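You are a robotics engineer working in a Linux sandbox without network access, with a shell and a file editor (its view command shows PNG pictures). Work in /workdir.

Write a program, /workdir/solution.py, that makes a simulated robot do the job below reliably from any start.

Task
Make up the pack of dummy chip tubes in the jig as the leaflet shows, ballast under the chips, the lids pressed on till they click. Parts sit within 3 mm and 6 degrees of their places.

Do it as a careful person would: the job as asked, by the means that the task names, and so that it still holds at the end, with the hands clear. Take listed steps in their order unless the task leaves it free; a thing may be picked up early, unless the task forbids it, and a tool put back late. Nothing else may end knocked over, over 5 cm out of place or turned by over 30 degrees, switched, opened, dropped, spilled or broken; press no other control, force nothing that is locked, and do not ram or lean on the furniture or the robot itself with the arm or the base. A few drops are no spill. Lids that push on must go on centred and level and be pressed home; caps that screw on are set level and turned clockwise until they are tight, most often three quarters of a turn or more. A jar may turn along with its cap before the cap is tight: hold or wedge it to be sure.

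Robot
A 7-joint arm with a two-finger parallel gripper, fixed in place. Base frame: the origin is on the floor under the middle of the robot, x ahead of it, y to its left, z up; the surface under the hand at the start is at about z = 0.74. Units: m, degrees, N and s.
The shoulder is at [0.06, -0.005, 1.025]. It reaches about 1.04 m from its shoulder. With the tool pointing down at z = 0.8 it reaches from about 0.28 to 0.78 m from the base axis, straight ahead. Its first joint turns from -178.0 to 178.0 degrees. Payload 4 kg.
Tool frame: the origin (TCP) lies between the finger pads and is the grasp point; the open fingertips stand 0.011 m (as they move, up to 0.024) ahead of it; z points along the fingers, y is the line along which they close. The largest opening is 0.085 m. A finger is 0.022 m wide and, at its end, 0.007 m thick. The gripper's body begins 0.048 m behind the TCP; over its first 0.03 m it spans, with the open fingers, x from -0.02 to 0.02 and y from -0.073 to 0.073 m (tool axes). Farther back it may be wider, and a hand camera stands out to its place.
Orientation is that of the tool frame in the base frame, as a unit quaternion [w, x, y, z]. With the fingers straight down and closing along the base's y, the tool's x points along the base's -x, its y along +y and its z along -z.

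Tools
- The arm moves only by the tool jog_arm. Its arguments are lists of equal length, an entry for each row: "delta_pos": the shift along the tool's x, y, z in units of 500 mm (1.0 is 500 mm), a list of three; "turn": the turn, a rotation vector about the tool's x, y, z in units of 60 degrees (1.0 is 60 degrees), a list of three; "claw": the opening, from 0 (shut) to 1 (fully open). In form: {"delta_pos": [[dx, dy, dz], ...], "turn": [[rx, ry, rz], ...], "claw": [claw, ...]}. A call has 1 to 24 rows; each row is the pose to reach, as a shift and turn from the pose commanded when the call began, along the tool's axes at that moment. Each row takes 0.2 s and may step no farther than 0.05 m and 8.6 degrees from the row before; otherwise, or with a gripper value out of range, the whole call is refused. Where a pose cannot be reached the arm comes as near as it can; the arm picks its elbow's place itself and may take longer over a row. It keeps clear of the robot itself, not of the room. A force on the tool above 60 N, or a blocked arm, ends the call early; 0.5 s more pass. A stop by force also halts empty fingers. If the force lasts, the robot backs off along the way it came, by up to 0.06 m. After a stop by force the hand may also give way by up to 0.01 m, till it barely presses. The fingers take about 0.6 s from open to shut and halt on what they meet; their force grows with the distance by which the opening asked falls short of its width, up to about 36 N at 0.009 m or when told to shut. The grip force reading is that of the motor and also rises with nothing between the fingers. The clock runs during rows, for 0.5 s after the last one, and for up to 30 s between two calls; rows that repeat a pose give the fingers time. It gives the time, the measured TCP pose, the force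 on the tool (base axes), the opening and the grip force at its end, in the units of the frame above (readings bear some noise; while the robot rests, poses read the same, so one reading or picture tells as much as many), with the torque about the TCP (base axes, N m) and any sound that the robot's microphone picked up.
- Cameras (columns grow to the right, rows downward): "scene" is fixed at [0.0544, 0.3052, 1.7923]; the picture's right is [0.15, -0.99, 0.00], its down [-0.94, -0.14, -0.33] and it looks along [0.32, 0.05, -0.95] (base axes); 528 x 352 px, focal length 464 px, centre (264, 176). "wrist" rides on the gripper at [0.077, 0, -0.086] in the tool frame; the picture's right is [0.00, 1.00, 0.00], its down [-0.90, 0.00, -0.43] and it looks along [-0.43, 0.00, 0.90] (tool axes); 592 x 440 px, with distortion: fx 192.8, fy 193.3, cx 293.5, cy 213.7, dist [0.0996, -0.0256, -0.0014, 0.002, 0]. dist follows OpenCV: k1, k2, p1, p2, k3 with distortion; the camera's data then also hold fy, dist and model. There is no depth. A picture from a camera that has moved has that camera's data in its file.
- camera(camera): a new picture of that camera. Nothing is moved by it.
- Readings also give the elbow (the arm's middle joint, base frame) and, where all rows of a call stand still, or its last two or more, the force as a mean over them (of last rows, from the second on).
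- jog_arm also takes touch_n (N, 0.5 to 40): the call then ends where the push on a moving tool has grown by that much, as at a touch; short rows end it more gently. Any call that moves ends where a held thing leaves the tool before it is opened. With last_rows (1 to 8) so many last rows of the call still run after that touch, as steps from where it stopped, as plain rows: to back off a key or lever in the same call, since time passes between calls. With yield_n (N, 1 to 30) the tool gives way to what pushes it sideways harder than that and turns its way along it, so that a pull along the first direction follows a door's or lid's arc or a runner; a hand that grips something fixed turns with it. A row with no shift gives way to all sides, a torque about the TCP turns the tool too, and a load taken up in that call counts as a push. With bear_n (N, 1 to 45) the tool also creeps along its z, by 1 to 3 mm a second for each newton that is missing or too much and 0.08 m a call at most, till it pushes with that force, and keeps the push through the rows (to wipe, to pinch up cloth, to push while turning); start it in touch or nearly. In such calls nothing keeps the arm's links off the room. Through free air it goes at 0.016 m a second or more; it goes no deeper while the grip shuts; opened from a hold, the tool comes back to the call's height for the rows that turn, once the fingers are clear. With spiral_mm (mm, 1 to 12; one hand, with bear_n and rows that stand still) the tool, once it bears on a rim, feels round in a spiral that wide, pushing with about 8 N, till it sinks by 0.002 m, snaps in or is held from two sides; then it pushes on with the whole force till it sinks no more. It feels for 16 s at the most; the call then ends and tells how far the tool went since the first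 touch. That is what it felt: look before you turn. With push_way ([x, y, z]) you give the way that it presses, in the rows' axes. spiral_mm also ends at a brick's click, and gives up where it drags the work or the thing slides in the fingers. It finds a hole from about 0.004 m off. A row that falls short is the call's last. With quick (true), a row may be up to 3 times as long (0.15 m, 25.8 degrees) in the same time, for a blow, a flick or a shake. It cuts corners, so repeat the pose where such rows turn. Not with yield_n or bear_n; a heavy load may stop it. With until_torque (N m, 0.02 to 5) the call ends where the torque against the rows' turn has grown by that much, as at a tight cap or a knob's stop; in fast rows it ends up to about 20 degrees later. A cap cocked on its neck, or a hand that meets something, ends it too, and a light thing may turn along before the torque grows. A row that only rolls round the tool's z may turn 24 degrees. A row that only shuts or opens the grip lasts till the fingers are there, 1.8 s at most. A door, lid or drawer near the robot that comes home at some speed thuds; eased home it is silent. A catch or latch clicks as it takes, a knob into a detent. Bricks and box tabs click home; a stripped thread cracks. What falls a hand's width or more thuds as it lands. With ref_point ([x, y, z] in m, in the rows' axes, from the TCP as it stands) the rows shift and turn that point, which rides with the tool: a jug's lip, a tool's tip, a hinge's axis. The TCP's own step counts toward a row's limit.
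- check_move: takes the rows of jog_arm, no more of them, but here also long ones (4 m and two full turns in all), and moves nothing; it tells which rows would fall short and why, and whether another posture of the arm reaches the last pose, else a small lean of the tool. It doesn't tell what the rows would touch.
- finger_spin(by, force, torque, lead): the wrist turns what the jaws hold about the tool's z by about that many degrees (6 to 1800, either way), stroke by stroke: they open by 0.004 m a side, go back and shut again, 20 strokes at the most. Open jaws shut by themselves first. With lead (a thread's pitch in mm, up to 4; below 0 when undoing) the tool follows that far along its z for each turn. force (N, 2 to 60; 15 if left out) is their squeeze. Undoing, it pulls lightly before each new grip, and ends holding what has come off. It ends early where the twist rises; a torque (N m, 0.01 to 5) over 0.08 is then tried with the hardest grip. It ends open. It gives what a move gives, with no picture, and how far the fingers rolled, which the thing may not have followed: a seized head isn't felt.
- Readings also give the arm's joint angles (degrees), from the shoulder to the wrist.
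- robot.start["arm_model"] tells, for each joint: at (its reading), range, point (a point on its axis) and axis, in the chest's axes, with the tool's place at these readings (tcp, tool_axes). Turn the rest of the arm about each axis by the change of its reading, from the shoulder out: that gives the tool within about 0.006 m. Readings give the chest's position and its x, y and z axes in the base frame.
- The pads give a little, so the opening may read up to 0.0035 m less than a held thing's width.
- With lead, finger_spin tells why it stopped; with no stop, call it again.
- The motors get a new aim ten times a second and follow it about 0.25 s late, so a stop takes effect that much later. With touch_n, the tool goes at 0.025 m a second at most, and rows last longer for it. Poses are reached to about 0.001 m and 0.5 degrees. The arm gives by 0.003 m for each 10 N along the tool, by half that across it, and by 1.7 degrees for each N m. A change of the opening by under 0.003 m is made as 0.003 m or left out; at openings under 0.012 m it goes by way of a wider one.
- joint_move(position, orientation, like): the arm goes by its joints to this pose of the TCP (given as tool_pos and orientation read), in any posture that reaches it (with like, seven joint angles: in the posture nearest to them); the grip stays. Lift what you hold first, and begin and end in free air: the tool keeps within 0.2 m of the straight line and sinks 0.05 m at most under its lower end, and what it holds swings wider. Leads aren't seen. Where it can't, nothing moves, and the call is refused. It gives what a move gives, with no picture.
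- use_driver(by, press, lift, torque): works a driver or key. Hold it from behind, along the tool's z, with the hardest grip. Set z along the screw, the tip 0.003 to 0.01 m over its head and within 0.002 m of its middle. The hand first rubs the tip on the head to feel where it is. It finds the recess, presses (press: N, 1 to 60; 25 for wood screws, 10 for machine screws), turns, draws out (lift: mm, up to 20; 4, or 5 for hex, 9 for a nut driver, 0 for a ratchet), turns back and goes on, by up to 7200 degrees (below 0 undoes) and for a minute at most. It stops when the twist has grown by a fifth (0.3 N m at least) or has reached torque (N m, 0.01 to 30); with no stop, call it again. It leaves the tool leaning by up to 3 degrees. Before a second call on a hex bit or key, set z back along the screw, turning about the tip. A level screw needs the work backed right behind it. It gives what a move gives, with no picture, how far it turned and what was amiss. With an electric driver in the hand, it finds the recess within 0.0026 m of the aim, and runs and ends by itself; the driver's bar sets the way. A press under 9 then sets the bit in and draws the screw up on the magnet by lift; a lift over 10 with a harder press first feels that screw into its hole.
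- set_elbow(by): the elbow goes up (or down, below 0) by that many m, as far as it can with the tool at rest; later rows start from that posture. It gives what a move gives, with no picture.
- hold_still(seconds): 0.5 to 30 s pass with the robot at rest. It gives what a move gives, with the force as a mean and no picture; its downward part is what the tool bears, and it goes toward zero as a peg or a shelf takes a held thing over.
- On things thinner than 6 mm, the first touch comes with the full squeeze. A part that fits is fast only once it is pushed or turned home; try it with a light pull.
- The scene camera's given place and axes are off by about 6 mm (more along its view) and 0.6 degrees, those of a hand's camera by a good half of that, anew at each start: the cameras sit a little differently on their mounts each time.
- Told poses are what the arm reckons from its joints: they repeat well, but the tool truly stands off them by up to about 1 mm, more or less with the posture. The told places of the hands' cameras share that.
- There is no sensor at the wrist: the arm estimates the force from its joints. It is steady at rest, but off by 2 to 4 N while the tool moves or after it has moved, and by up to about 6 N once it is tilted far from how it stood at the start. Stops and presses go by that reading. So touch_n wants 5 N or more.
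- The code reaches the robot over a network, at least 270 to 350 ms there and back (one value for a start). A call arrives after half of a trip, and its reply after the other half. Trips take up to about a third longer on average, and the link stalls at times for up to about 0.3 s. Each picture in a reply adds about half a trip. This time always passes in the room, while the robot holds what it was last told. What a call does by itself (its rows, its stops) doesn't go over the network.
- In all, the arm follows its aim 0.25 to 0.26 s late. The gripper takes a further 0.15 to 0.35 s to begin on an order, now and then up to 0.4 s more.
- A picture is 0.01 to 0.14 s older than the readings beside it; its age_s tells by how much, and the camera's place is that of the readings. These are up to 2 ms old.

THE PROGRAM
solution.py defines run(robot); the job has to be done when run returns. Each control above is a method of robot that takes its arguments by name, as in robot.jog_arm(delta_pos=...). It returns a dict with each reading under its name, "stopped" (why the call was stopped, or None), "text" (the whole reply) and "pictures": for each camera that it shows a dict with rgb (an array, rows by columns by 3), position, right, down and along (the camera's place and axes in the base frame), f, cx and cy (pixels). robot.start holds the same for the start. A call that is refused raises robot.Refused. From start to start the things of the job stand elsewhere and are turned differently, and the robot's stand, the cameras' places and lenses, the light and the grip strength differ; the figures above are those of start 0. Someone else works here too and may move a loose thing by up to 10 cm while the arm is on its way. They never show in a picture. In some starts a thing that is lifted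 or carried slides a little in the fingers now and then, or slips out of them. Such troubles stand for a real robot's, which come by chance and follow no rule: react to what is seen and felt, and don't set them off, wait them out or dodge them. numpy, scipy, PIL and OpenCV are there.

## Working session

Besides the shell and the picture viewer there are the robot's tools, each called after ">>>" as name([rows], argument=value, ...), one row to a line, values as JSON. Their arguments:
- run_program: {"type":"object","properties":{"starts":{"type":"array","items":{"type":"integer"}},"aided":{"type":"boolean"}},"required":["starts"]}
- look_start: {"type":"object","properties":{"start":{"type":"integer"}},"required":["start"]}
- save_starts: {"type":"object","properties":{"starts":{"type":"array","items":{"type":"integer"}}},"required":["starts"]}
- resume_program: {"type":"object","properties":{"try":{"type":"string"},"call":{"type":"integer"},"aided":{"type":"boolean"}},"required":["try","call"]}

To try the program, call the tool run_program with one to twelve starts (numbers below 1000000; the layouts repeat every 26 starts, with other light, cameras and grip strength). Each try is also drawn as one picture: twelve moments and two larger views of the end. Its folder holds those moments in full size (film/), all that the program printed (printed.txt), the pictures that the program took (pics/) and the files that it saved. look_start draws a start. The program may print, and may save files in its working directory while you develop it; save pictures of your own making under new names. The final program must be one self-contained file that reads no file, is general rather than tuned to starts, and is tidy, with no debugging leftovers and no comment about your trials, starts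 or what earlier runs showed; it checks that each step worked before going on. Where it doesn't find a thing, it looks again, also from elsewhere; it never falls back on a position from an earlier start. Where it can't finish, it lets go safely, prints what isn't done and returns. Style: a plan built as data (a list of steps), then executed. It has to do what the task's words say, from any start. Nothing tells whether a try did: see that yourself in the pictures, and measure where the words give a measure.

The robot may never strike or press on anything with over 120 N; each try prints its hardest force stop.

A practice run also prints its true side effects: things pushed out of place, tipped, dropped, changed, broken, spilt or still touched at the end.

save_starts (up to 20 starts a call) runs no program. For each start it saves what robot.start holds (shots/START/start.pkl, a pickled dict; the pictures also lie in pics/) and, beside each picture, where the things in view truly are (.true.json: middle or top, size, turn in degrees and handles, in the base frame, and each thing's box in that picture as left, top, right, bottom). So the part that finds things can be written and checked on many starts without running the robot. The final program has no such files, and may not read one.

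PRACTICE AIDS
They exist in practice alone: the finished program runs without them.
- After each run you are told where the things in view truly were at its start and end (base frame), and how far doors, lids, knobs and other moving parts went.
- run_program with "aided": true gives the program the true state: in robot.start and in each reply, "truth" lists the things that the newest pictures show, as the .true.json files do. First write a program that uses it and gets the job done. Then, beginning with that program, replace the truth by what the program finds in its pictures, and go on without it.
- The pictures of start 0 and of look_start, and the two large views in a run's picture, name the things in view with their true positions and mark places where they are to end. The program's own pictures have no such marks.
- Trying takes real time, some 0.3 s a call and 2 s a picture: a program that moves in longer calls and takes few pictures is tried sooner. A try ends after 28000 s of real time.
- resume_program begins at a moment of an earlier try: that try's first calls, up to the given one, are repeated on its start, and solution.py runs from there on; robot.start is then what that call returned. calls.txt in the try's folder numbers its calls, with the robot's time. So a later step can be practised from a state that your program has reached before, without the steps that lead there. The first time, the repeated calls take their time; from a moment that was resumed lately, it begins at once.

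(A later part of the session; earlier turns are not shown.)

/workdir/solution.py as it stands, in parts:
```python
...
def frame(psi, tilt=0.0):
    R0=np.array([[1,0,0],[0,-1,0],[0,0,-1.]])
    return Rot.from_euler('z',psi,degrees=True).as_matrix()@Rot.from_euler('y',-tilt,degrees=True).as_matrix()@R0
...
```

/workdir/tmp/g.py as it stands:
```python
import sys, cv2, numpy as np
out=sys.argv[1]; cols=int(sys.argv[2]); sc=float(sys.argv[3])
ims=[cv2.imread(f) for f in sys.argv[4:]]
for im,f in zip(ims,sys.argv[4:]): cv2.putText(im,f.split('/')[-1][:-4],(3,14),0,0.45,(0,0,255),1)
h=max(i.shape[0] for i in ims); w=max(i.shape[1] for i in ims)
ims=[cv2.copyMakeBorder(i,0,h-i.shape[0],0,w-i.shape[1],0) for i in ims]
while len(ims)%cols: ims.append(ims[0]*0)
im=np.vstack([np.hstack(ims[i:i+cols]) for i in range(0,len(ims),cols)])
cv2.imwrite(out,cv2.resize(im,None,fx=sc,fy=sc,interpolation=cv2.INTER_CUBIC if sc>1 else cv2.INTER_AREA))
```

View /workdir/tmp/a.png

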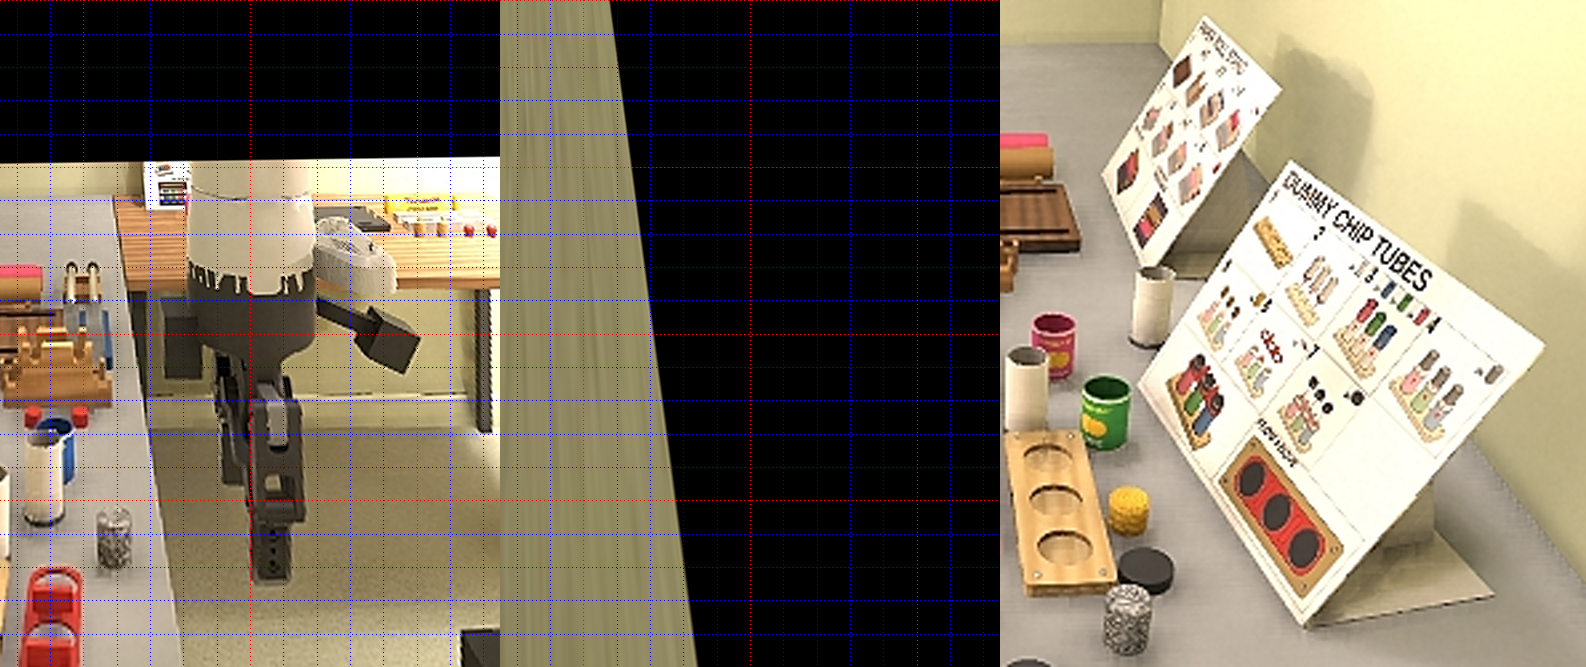

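```bash
cd /workdir; df -h . | tail -1; mkdir -p src; cat > src/a_head.py <<'E'
"""Make up the pack of dummy chip tubes in the jig, as its leaflet shows."""
from dataclasses import dataclass, field, replace

import cv2
import numpy as np
from scipy.optimize import least_squares
from scipy.spatial.transform import Rotation

# Lengths are in metres, angles in degrees, heights in the base frame.
TABLE = 0.74
JIG_TOP, JIG_HALF = 0.758, (0.125, 0.043)
SCREWS = np.array([[u, v] for u in (0.112, -0.112) for v in (0.030, -0.030)])
PITCH = 0.074
SOCKET_FLOOR, SLEEVE_FLOOR, TUBE_FLOOR, TUBE_TOP = 0.748, 0.757, 0.752, 0.843
SHEET_HALF, SHEET_HEIGHT, SHEET_LEAN, SHEET_DEPTH = 0.21, 0.265, 0.16, 0.2

SHOULDER, ARM_REACH, HAND_LENGTH = np.array([0.06, 0.0, 1.025]), 0.722, 0.31
FULL_OPENING = 0.085
CAMERA_AT = np.array([0.077, 0.0, -0.087])
CAMERA_AXES = np.array([[0, 1, 0], [-0.9026, 0, -0.4305], [-0.4305, 0, 0.9026]])
UP = np.array([0.0, 0.0, 1.0])


class Trouble(Exception):
    """A step cannot be finished."""


# ---------------------------------------------------------------- geometry

def heading(angle):
    return np.array([np.cos(np.radians(angle)), np.sin(np.radians(angle))])


def bearing(v):
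    return float(np.degrees(np.arctan2(v[1], v[0])))


def wrap(angle, period=360):
    return (angle + period / 2) % period - period / 2


def spin(angle):
    """The matrix of a turn in the plane."""
    c, s = heading(angle)
    return np.array([[c, -s], [s, c]])


def at_height(xy, z):
    xy = np.asarray(xy, float)
    return np.concatenate([xy, np.full(xy.shape[:-1] + (1,), z)], -1)


@dataclass(frozen=True)
class Pose:
    """A pose of the tool. Its camera side faces yaw; lean swings the fingers that way."""
    pos: np.ndarray
    yaw: float
    lean: float = 0.0

    @property
    def axes(self):
        (c, s), (cl, sl) = heading(self.yaw), heading(self.lean)
        return np.array([[c * cl, s, c * sl], [s * cl, -c, s * sl], [sl, 0, -cl]])

    @property
    def twist(self):
        """Roughly the angle of the last joint."""
        return wrap(self.yaw - bearing(self.pos))

    def shifted(self, by):
        return replace(self, pos=self.pos + by)

    def with_z(self, z):
        return replace(self, pos=at_height(self.pos[:2], z))

    def spare_reach(self):
        wrist = self.pos - HAND_LENGTH * self.axes[:, 2]
        return ARM_REACH - np.linalg.norm(wrist - SHOULDER)


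def line(a, b, step=0.04):
    """Poses from a (left out) to b, straight and without winding the wrist past its end."""
    turn = wrap(bearing(b.pos) - bearing(a.pos)) + b.twist - a.twist
    count = max(np.linalg.norm(b.pos - a.pos) / step, np.hypot(turn, b.lean - a.lean) / 8, 1)
    return [Pose(a.pos + t * (b.pos - a.pos), a.yaw + t * turn, a.lean + t * (b.lean - a.lean))
            for t in np.linspace(0, 1, int(np.ceil(count)) + 1)[1:]]

E
cat > src/b_arm.py <<'E'

# ---------------------------------------------------------------- the arm

class Arm:
    """Moves the tool by absolute poses and keeps the newest readings."""

    def __init__(self, robot):
        self.robot, self.read = robot, robot.start
        self.gap = FULL_OPENING
        self.heard = ""
        self._take_pose_as_aim()

    @property
    def pos(self):
        return np.array(self.read["tool_pos"])

    @property
    def axes(self):
        return Rotation.from_quat(np.roll(self.read["orientation"], -1)).as_matrix()

    def _take_pose_as_aim(self):
        x, y, z = self.axes.T
        yaw = bearing(y) + 90
        self.aim = Pose(self.pos, yaw, bearing([-z[2], z[:2] @ heading(yaw)]))
        self._aim_axes = self.axes

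    def follow(self, poses, **options):
        """Run through the poses. False if the move was stopped or fell short."""
        for first in range(0, len(poses), 24):
            rows, back = poses[first:first + 24], self._aim_axes.T
            self.read = self.robot.jog_arm(
                delta_pos=[(back @ (p.pos - self.aim.pos) / 0.5).tolist() for p in rows],
                turn=[(Rotation.from_matrix(back @ p.axes).as_rotvec(degrees=True) / 60).tolist()
                      for p in rows],
                claw=[self.gap / FULL_OPENING] * len(rows), **options)
            self.heard += str(self.read.get("heard", ""))
            if self.read["stopped"]:
                self._resume_on(np.array([self.aim.pos] + [p.pos for p in rows]), rows[-1])
                return False
            self.aim, self._aim_axes = rows[-1], rows[-1].axes
        return True

    def _resume_on(self, track, goal):
        """After a stop on a straight move, the aim lies on its line, as far as the tool got."""
        way = track[-1] - track[0]
        foot = track[0] + way * ((self.pos - track[0]) @ way) / max(way @ way, 1e-9)
        turned = Rotation.from_matrix(self.axes.T @ goal.axes).magnitude()
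        if np.linalg.norm(foot - self.pos) < 0.004 and turned < np.radians(1.5):
            self.aim, self._aim_axes = replace(goal, pos=foot), goal.axes
        else:
            self._take_pose_as_aim()

    def move(self, goal, step=0.04, rest=0, **options):
        return self.follow(line(self.aim, goal, step) + [goal] * rest, **options)

    def set_gap(self, gap):
        self.gap = float(np.clip(gap, 0, FULL_OPENING))
        self.follow([self.aim] * 3)

E
cat > src/c_view.py <<'E'

# ---------------------------------------------------------------- pictures

def soft(x, low, high):
    """A ramp from 0 at low to 1 at high."""
    return np.clip((x - low) / (high - low), 0, 1)


class View:
    """A picture with its camera. A wrist picture also has the tool's pose."""

    def __init__(self, picture, tool_pos=None, mount=np.zeros(6)):
        self.picture = picture
        self.rgb = np.asarray(picture["rgb"])
        self.axes = np.array([picture[k] for k in ("right", "down", "along")], float)
        self.origin = np.array(picture["position"], float)
        self.tool_pos = tool_pos
        if tool_pos is not None:
            self.tool_axes = Rotation.from_matrix(self.axes.T @ CAMERA_AXES).as_matrix()
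            self.remount(mount)

    def remount(self, mount):
        """Place the camera on the tool with a correction: shift in mm, turn in degrees."""
        self.origin = self.tool_pos + self.tool_axes @ (CAMERA_AT + mount[:3] / 1000)
        tweak = Rotation.from_rotvec(mount[3:], degrees=True).as_matrix()
        self.axes = tweak @ CAMERA_AXES @ self.tool_axes.T

    def project(self, points):
        """Pixels of points; those far outside the field of view land outside the picture."""
        c = self.picture
        q = (points - self.origin) @ self.axes.T
        depth = np.maximum(q[..., 2], 1e-4)
        x, y = np.clip(q[..., 0] / depth, -2, 2), np.clip(q[..., 1] / depth, -1.4, 1.4)
        k1, k2, p1, p2, k3 = c.get("dist", np.zeros(5))
        r2 = x * x + y * y
        gain = 1 + r2 * (k1 + r2 * (k2 + r2 * k3))
        x, y = (x * gain + 2 * p1 * x * y + p2 * (r2 + 2 * x * x),
                y * gain + 2 * p2 * x * y + p1 * (r2 + 2 * y * y))
        pixels = np.stack([c["f"] * x + c["cx"], c.get("fy", c["f"]) * y + c["cy"]], -1)
        pixels[r2 > 3.3] = -100
        return pixels

    def sample(self, image, points):
        return pick(image, self.project(points))

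    @property
    def log(self):
        return np.log(self.rgb.astype(np.float32) + 8)


def pick(image, pixels):
    """The image's values at pixels (rows by columns of them); 0 outside it."""
    pixels = pixels.astype(np.float32)
    return cv2.remap(image, pixels[..., 0], pixels[..., 1], cv2.INTER_LINEAR)


def grid(centre, half, cell, yaw=0.0):
    """A square mesh of points in the plane, reaching half[0] along yaw and half[1] across."""
    u, v = [np.arange(-round(h / cell), round(h / cell) + 1) * cell for h in half]
    return centre + np.stack(np.meshgrid(u, v, indexing="ij"), -1) @ spin(yaw).T

E
cat > src/d_jig.py <<'E'

# ---------------------------------------------------------------- finding the jig

@dataclass
class Site:
    """A place on the table with a direction."""
    xy: np.ndarray
    yaw: float

    def out(self, local):
        return self.xy + np.asarray(local) @ spin(self.yaw).T

    def local(self, xy):
        return (xy - self.xy) @ spin(self.yaw)


def spot_jig(view):
    """The best match of a lone wooden rectangle of the jig's size, and its score (0 to 1)."""
    cell = 0.004
    mesh = grid(np.array([0.5, 0.15]), (0.45, 0.65), cell)
    log = view.sample(view.log, at_height(mesh, JIG_TOP))
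    red, blue = log[..., 0] - log[..., 1], log[..., 1] - log[..., 2]
    wood = ((red > 0.04) & (red < 0.38) & (blue > 0.2) & (blue < 0.85) & (log[..., 0] > 4.5))
    best = (0.0, None)
    for yaw in range(0, 180, 2):
        local = np.abs(grid(np.zeros(2), (0.152, 0.152), cell) @ spin(yaw))
        inside = (local < JIG_HALF).all(-1)
        around = (local < np.add(JIG_HALF, 0.015)).all(-1) & ~inside
        kernel = inside / inside.sum() - around / around.sum()
        score = cv2.filter2D(wood.astype(np.float32), -1, kernel.astype(np.float32))
        peak = np.unravel_index(score.argmax(), score.shape)
        if score[peak] > best[0]:
            leftward = bearing(mesh[peak]) + 90
            best = (float(score[peak]), Site(mesh[peak], leftward + wrap(yaw - leftward, 180)))
    return best

E
cat > src/z_dev.py <<'E'

import pickle
def run(robot):
    arm=Arm(robot); log=[]
    def look(tag):
        r=robot.camera(camera='wrist'); p=r['pictures']['wrist']
        log.append(dict(tag=tag,pic={**p,'rgb':cv2.imencode('.png',p['rgb'])[1]},tool=arm.pos,truth=r.get('truth'),gap=arm.read['opening']))
        return View(p,arm.pos)
    def go(goal):
        ok=arm.move(goal,rest=3)
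        print(tag,ok,np.round((arm.pos-goal.pos)*1000,1),round(goal.spare_reach(),3),arm.read['joint angles'],arm.read['stopped'])
    views=[]
    tag='start'
    arm.move(arm.aim.with_z(1.06))
    phis=(-20,5,30,55,80)
    for phi in phis:
        tag='near'; go(Pose(at_height(0.46*heading(phi),1.03),phi,5)); views.append(look(tag))
    for phi in phis[::-1]:
        tag='far'; go(Pose(at_height(0.68*heading(phi-5),1.06),phi-5,28)); views.append(look(tag))
    sc=[spot_jig(v) for v in views]
    print([round(s[0],2) for s in sc])
    jig=max(sc,key=lambda s:s[0])[1]; print(jig)
    for dyaw,u,v,z in ((0,0.0,0,0.93),(0,-0.07,-0.1,0.96),(-90,0,-0.04,0.92),(-90,0.12,-0.06,0.96),(-180,0.0,0,0.93)):
        tag='jig'; go(Pose(at_height(jig.out([u,-v]),z),jig.yaw+dyaw)); look(tag)
    pickle.dump(dict(log=log,jig=(jig.xy,jig.yaw)),open('log.pkl','wb'))
E
cat src/[a-d]_*.py src/z_dev.py > solution.py; python3 -c "import solution"
```

```text
/dev/vda        252G  1.6G   80G   2% /
```

>>> run_program(starts=[3,15], aided=true)

```text
start 3: the program ran to its end; ended at 58 s after 31 calls; force stops 0; side effects: none; picture: runs/008_start3/film.png
truly, at the start (base frame, m): plain tube middle [0.591, 0.409, 0.787], turned -166.0 degrees; pink sleeve middle [0.695, 0.457, 0.774], turned 5.0 degrees; ballast weight middle [0.706, -0.005, 0.765], turned -96.0 degrees; fake chip stack middle [0.735, 0.153, 0.758], turned 163.0 degrees; plain tube middle [0.651, 0.331, 0.787], turned -3.0 degrees; green sleeve middle [0.735, 0.305, 0.774], turned 136.0 degrees; ballast weight middle [0.507, 0.328, 0.765], turned 94.0 degrees; fake chip stack middle [0.758, -0.173, 0.758], turned -120.0 degrees; plain tube middle [0.829, 0.53, 0.787], turned -163.0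 degrees; blue sleeve middle [0.58, 0.49, 0.774], turned 15.0 degrees; ballast weight middle [0.537, -0.155, 0.765], turned 75.0 degrees; fake chip stack middle [0.669, -0.218, 0.758], turned 159.0 degrees; tube carrier middle [0.575, 0.206, 0.754], turned -89.0 degrees; tube lid middle [0.739, 0.076, 0.748], turned 163.0 degrees; tube lid middle [0.617, -0.062, 0.748], turned -129.0 degrees; tube lid middle [0.553, 0.026, 0.748], turned 161.0 degrees
truly, at the end (base frame, m): plain tube middle [0.591, 0.409, 0.787], turned -166.0 degrees; pink sleeve middle [0.695, 0.457, 0.774], turned 5.0 degrees; ballast weight middle [0.706, -0.005, 0.765], turned -96.0 degrees; fake chip stack middle [0.735, 0.153, 0.758], turned 163.0 degrees; plain tube middle [0.651, 0.331, 0.787], turned -3.0 degrees; green sleeve middle [0.735, 0.305, 0.774], turned 136.0 degrees; ballast weight middle [0.507, 0.328, 0.765], turned 94.0 degrees; fake chip stack middle [0.758, -0.173, 0.758], turned -120.0 degrees; plain tube middle [0.829, 0.53, 0.787], turned -163.0 degrees; blue sleeve middle [0.58, 0.49, 0.774], turned 15.0 degrees; ballast weight middle [0.537, -0.155, 0.765], turned 75.0 degrees; fake chip stack middle [0.669, -0.218, 0.758], turned 159.0 degrees; tube carrier middle [0.575, 0.206, 0.754], turned -89.0 degrees; tube lid middle [0.739, 0.076, 0.748], turned 163.0 degrees; tube lid middle [0.617, -0.062, 0.748], turned -129.0 degrees; tube lid middle [0.553, 0.026, 0.748], turned 161.0 degrees
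near True [-0.2 -0.3  0.3] 0.231 [-18.1, 10.7, 6.6, 97.7, -1.9, 66.7, 5.1] None
near True [-0.1  0.2 -0.3] 0.234 [0.4, 10.6, -6.4, 98.2, 1.6, 66.3, -2.4] None
near True [-0.6 -0.4 -0.2] 0.227 [18.9, 12.5, -19.0, 96.4, 5.0, 66.8, -9.1] None
near True [-0.3 -0.1 -0.5] 0.212 [39.2, 16.6, -30.0, 92.8, 10.1, 68.2, -16.3] None
near True [-0.7 -0.   0.2] 0.192 [60.8, 21.5, -38.8, 88.2, 15.8, 70.3, -21.7] None
far True [-0.2  0.1 -0.2] 0.115 [64.0, 34.1, -32.5, 68.7, 28.6, 55.9, -23.2] None
far True [-0.4 -0.1 -0.6] 0.136 [39.7, 29.5, -26.2, 74.5, 21.7, 52.1, -19.0] None
far True [-0.7 -0.1 -0.2] 0.151 [14.6, 26.2, -21.0, 78.6, 15.8, 49.4, -13.6] None
far True [-0.6  0.3 -0.5] 0.156 [-8.7, 24.5, -13.0, 80.2, 8.2, 48.0, -5.8] None
far True [ 0.   0.2 -0.3] 0.151 [-32.3, 25.0, -6.4, 78.7, 2.0, 48.6, 1.3] None
[0.78, 0.74, 0.67, 0.83, 0.6, 0.49, 0.69, 0.76, 0.81, 0.79]
Site(xy=array([0.66 , 0.178]), yaw=88.0)
jig True [-0.2  0.2 -0.3] 0.06 [5.6, 52.1, -29.2, 51.4, 23.2, 81.1, 59.6] None
jig True [ 0.2  0.4 -0.4] 0.156 [-7.0, 35.6, -34.2, 79.5, 20.4, 71.1, 59.2] None
jig True [-0.5  0.6 -0.4] 0.099 [13.1, 44.0, -9.6, 65.0, 7.0, 71.4, -24.3] None
jig True [-0.9  0.1 -0.8] 0.054 [25.4, 47.6, -8.8, 50.3, 6.6, 82.4, -34.3] None
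jig True [-0.6  0.  -0.1] 0.06 [20.8, 48.8, 10.9, 53.1, -8.3, 78.6, -103.7] None

start 15: the program ran to its end; ended at 61 s after 33 calls; force stops 0; side effects: none; picture: runs/008_start15/film.png
truly, at the start (base frame, m): plain tube middle [0.264, 0.753, 0.787], turned -30.0 degrees; pink sleeve middle [0.052, 0.742, 0.774], turned 60.0 degrees; ballast weight middle [0.425, 0.404, 0.765], turned -124.0 degrees; fake chip stack middle [0.438, 0.502, 0.758], turned 58.0 degrees; plain tube middle [0.145, 0.559, 0.787], turned 8.0 degrees; green sleeve middle [0.04, 0.52, 0.774], turned -132.0 degrees; ballast weight middle [0.574, 0.276, 0.765], turned -17.0 degrees; fake chip stack middle [0.351, 0.225, 0.758], turned 134.0 degrees; plain tube middle [0.305, 0.645, 0.787], turned 17.0 degrees; blue sleeve middle [0.001, 0.618, 0.774], turned 54.0 degrees; ballast weight middle [0.44, 0.164, 0.765], turned -164.0 degrees; fake chip stack middle [0.589, 0.188, 0.758], turned -103.0 degrees; tube carrier middle [0.26, 0.426, 0.754], turned -38.0 degrees; tube lid middle [0.562, 0.376, 0.748], turned -136.0 degrees; tube lid middle [0.497, 0.209, 0.748], turned -50.0 degrees; tube lid middle [0.452, 0.275, 0.748], turned -108.0 degrees
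truly, at the end (base frame, m): plain tube middle [0.264, 0.753, 0.787], turned -30.0 degrees; pink sleeve middle [0.052, 0.742, 0.774], turned 60.0 degrees; ballast weight middle [0.425, 0.404, 0.765], turned -124.0 degrees; fake chip stack middle [0.438, 0.502, 0.758], turned 58.0 degrees; plain tube middle [0.145, 0.559, 0.787], turned 8.0 degrees; green sleeve middle [0.04, 0.52, 0.774], turned -132.0 degrees; ballast weight middle [0.574, 0.276, 0.765], turned -17.0 degrees; fake chip stack middle [0.351, 0.225, 0.758], turned 134.0 degrees; plain tube middle [0.305, 0.645, 0.787], turned 17.0 degrees; blue sleeve middle [0.001, 0.618, 0.774], turned 54.0 degrees; ballast weight middle [0.44, 0.164, 0.765], turned -164.0 degrees; fake chip stack middle [0.589, 0.188, 0.758], turned -103.0 degrees; tube carrier middle [0.26, 0.426, 0.754], turned -38.0 degrees; tube lid middle [0.562, 0.376, 0.748], turned -136.0 degrees; tube lid middle [0.497, 0.209, 0.748], turned -50.0 degrees; tube lid middle [0.452, 0.275, 0.748], turned -108.0 degrees
near True [0.1 0.  0. ] 0.231 [15.9, 13.2, 49.0, 98.9, -11.9, 67.8, 16.1] None
near True [-0.3  0.2  0.3] 0.234 [34.4, 10.8, 34.8, 99.5, -7.2, 66.6, 7.2] None
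near True [ 0.2  0.1 -0.3] 0.227 [53.8, 11.6, 23.8, 97.6, -4.9, 66.7, 1.0] None
near True [ 0.1  0.2 -0.4] 0.212 [72.2, 14.0, 13.4, 93.9, -3.2, 67.6, -3.4] None
near True [-0.2 -0.1 -0.2] 0.192 [84.5, 17.4, -4.4, 88.9, 2.1, 68.8, -9.3] None
far True [-0.3 -0.1 -0.2] 0.115 [80.1, 30.4, -2.0, 69.6, 5.3, 52.2, -8.9] None
far True [-0.1 -0.1 -0.3] 0.136 [58.3, 26.8, 5.3, 75.6, -0.7, 49.6, -3.7] None
far True [ 0.1 -0.3  0.1] 0.151 [36.4, 24.7, 13.4, 79.3, -7.1, 48.7, 3.0] None
far True [ 0.  -0.5  0.6] 0.156 [12.3, 24.1, 19.2, 80.8, -12.6, 48.8, 9.5] None
far True [-0.5 -0.2 -0.2] 0.151 [-11.5, 25.6, 26.7, 79.7, -19.9, 50.4, 17.4] None
[0.55, 0.53, 0.53, 0.83, 0.88, 0.42, 0.28, 0.25, 0.32, 0.16]
Site(xy=array([0.3  , 0.494]), yaw=136.0)
jig True [-0.3 -0.2  0. ] 0.132 [52.9, 39.5, -20.3, 73.8, 13.6, 69.0, 62.0] None
jig True [-0.5  0.2 -0.3] 0.224 [44.1, 23.4, -21.3, 95.5, 9.2, 62.8, 67.9] None
jig True [ 0.2  0.1 -0.3] 0.171 [65.2, 33.7, -0.1, 83.9, -0.2, 62.5, -19.1] None
jig True [ 0.3 -0.2 -0.4] 0.124 [77.3, 35.9, -1.0, 72.0, 0.4, 72.2, -32.2] None
jig True [ 0.  -0.3 -0.1] 0.132 [76.0, 38.6, 22.2, 75.0, -14.7, 69.2, -97.1] None
```

```bash
cd /workdir; python3 tmp/g.py tmp/a.png 5 0.55 $(ls runs/008_start3/pics/*wrist.png | tail -15)
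```

```text
(no output)
```

View /workdir/tmp/a.png

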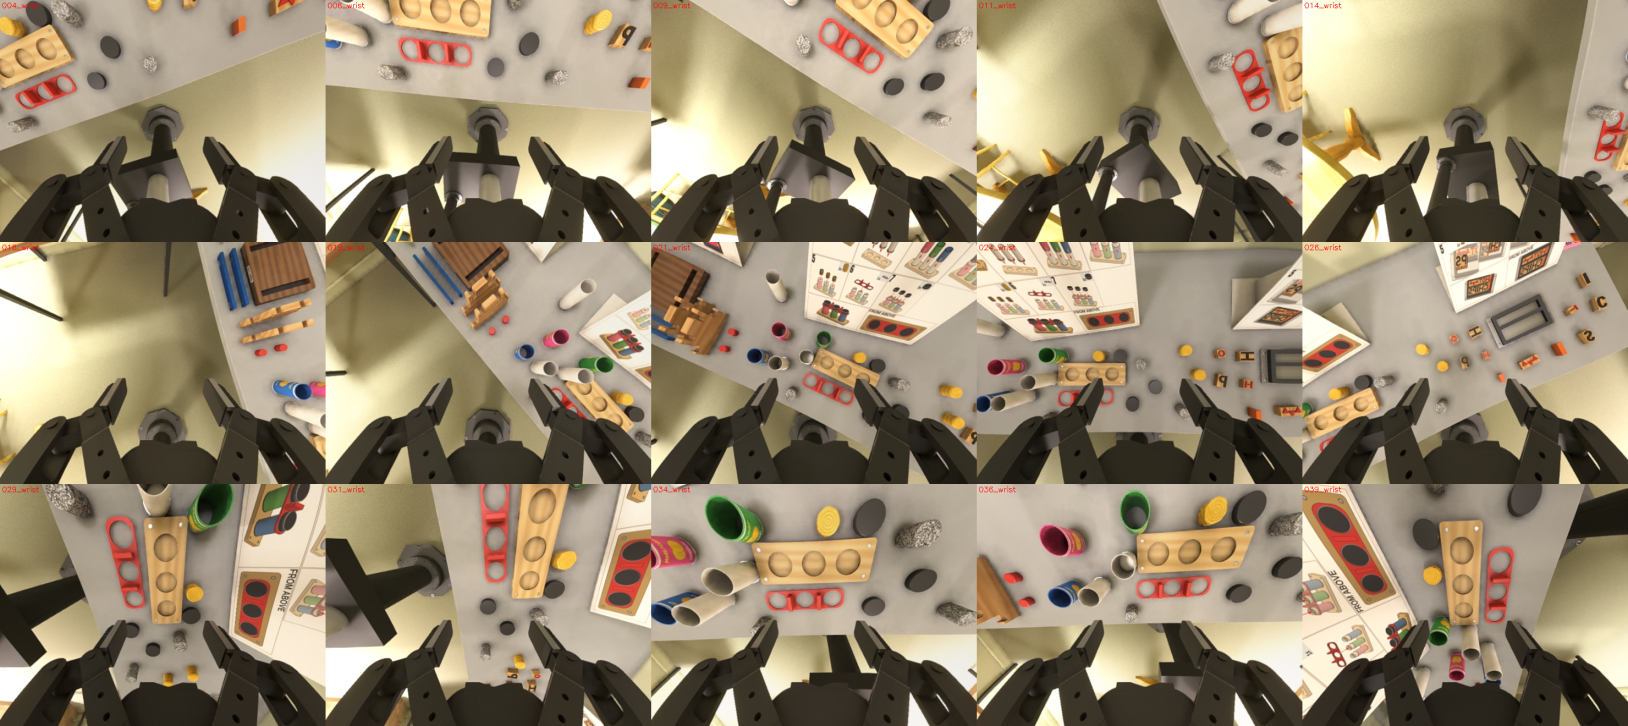

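```bash
cd /workdir; python3 - <<'E'
s=open('src/d_jig.py').read()
s=s.replace("wood = ((red > 0.04) & (red < 0.38) & (blue > 0.2) & (blue < 0.85) & (log[..., 0] > 4.5))","wood = (red > 0.03) & (red < 0.4) & (red + blue > 0.36) & (blue < 0.85) & (log[..., 0] > 4.5)")
open('src/d_jig.py','w').write(s)
s=open('src/z_dev.py').read()
i=s.index("    def go(goal)")
s=s[:i]+'''    def go(goal):
        while goal.spare_reach()<0.005: goal=goal.shifted(at_height(-0.01*heading(bearing(goal.pos)),0))
        ok=arm.move(goal,rest=3)
        if not ok: print(tag,ok,np.round((arm.pos-goal.pos)*1000,1),round(goal.spare_reach(),3),arm.read['joint angles'],arm.read['stopped'])
    views=[View(robot.start['pictures']['scene']),View(robot.start['pictures']['wrist'],arm.pos)]
    tag='start'
    arm.move(arm.aim.with_z(1.06))
    for phi in (30,):
        tag='first'; go(Pose(at_height(0.55*heading(phi),1.06),phi,20)); views.append(look(tag))
    sc=[spot_jig(v) for v in views]
    print([(round(s[0],2),s[1].xy.round(3).tolist(),s[1].yaw) for s in sc if s[1]])
    jig=max(sc,key=lambda s:s[0])[1]
    for dyaw,u,v,z in ((0,0.0,0,0.93),(0,-0.07,0.06,0.96),(-90,0,0.04,0.92),(-90,0.12,0.06,0.96),(-180,0.0,0,0.93)):
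        tag='jig'; go(Pose(at_height(jig.out([u,v]),z),jig.yaw+dyaw)); look(tag)
    arm.move(arm.aim.with_z(1.04))
    for u,v,lean in ((-0.17,0.1,12),(-0.38,0.1,12),(-0.3,-0.06,25),(0,-0.02,20),(0.28,-0.06,25),(0.36,0.1,12),(0.15,0.12,12)):
        xy=jig.out([u,v]); tag='survey'; go(Pose(at_height(xy,1.04),bearing(xy),lean)); look(tag)
    pickle.dump(dict(log=log,jig=(jig.xy,jig.yaw)),open('log.pkl','wb'))
'''
open('src/z_dev.py','w').write(s)
E
cat src/[a-d]_*.py src/z_dev.py > solution.py; python3 -c "import solution"
```

```text
(no output)
```

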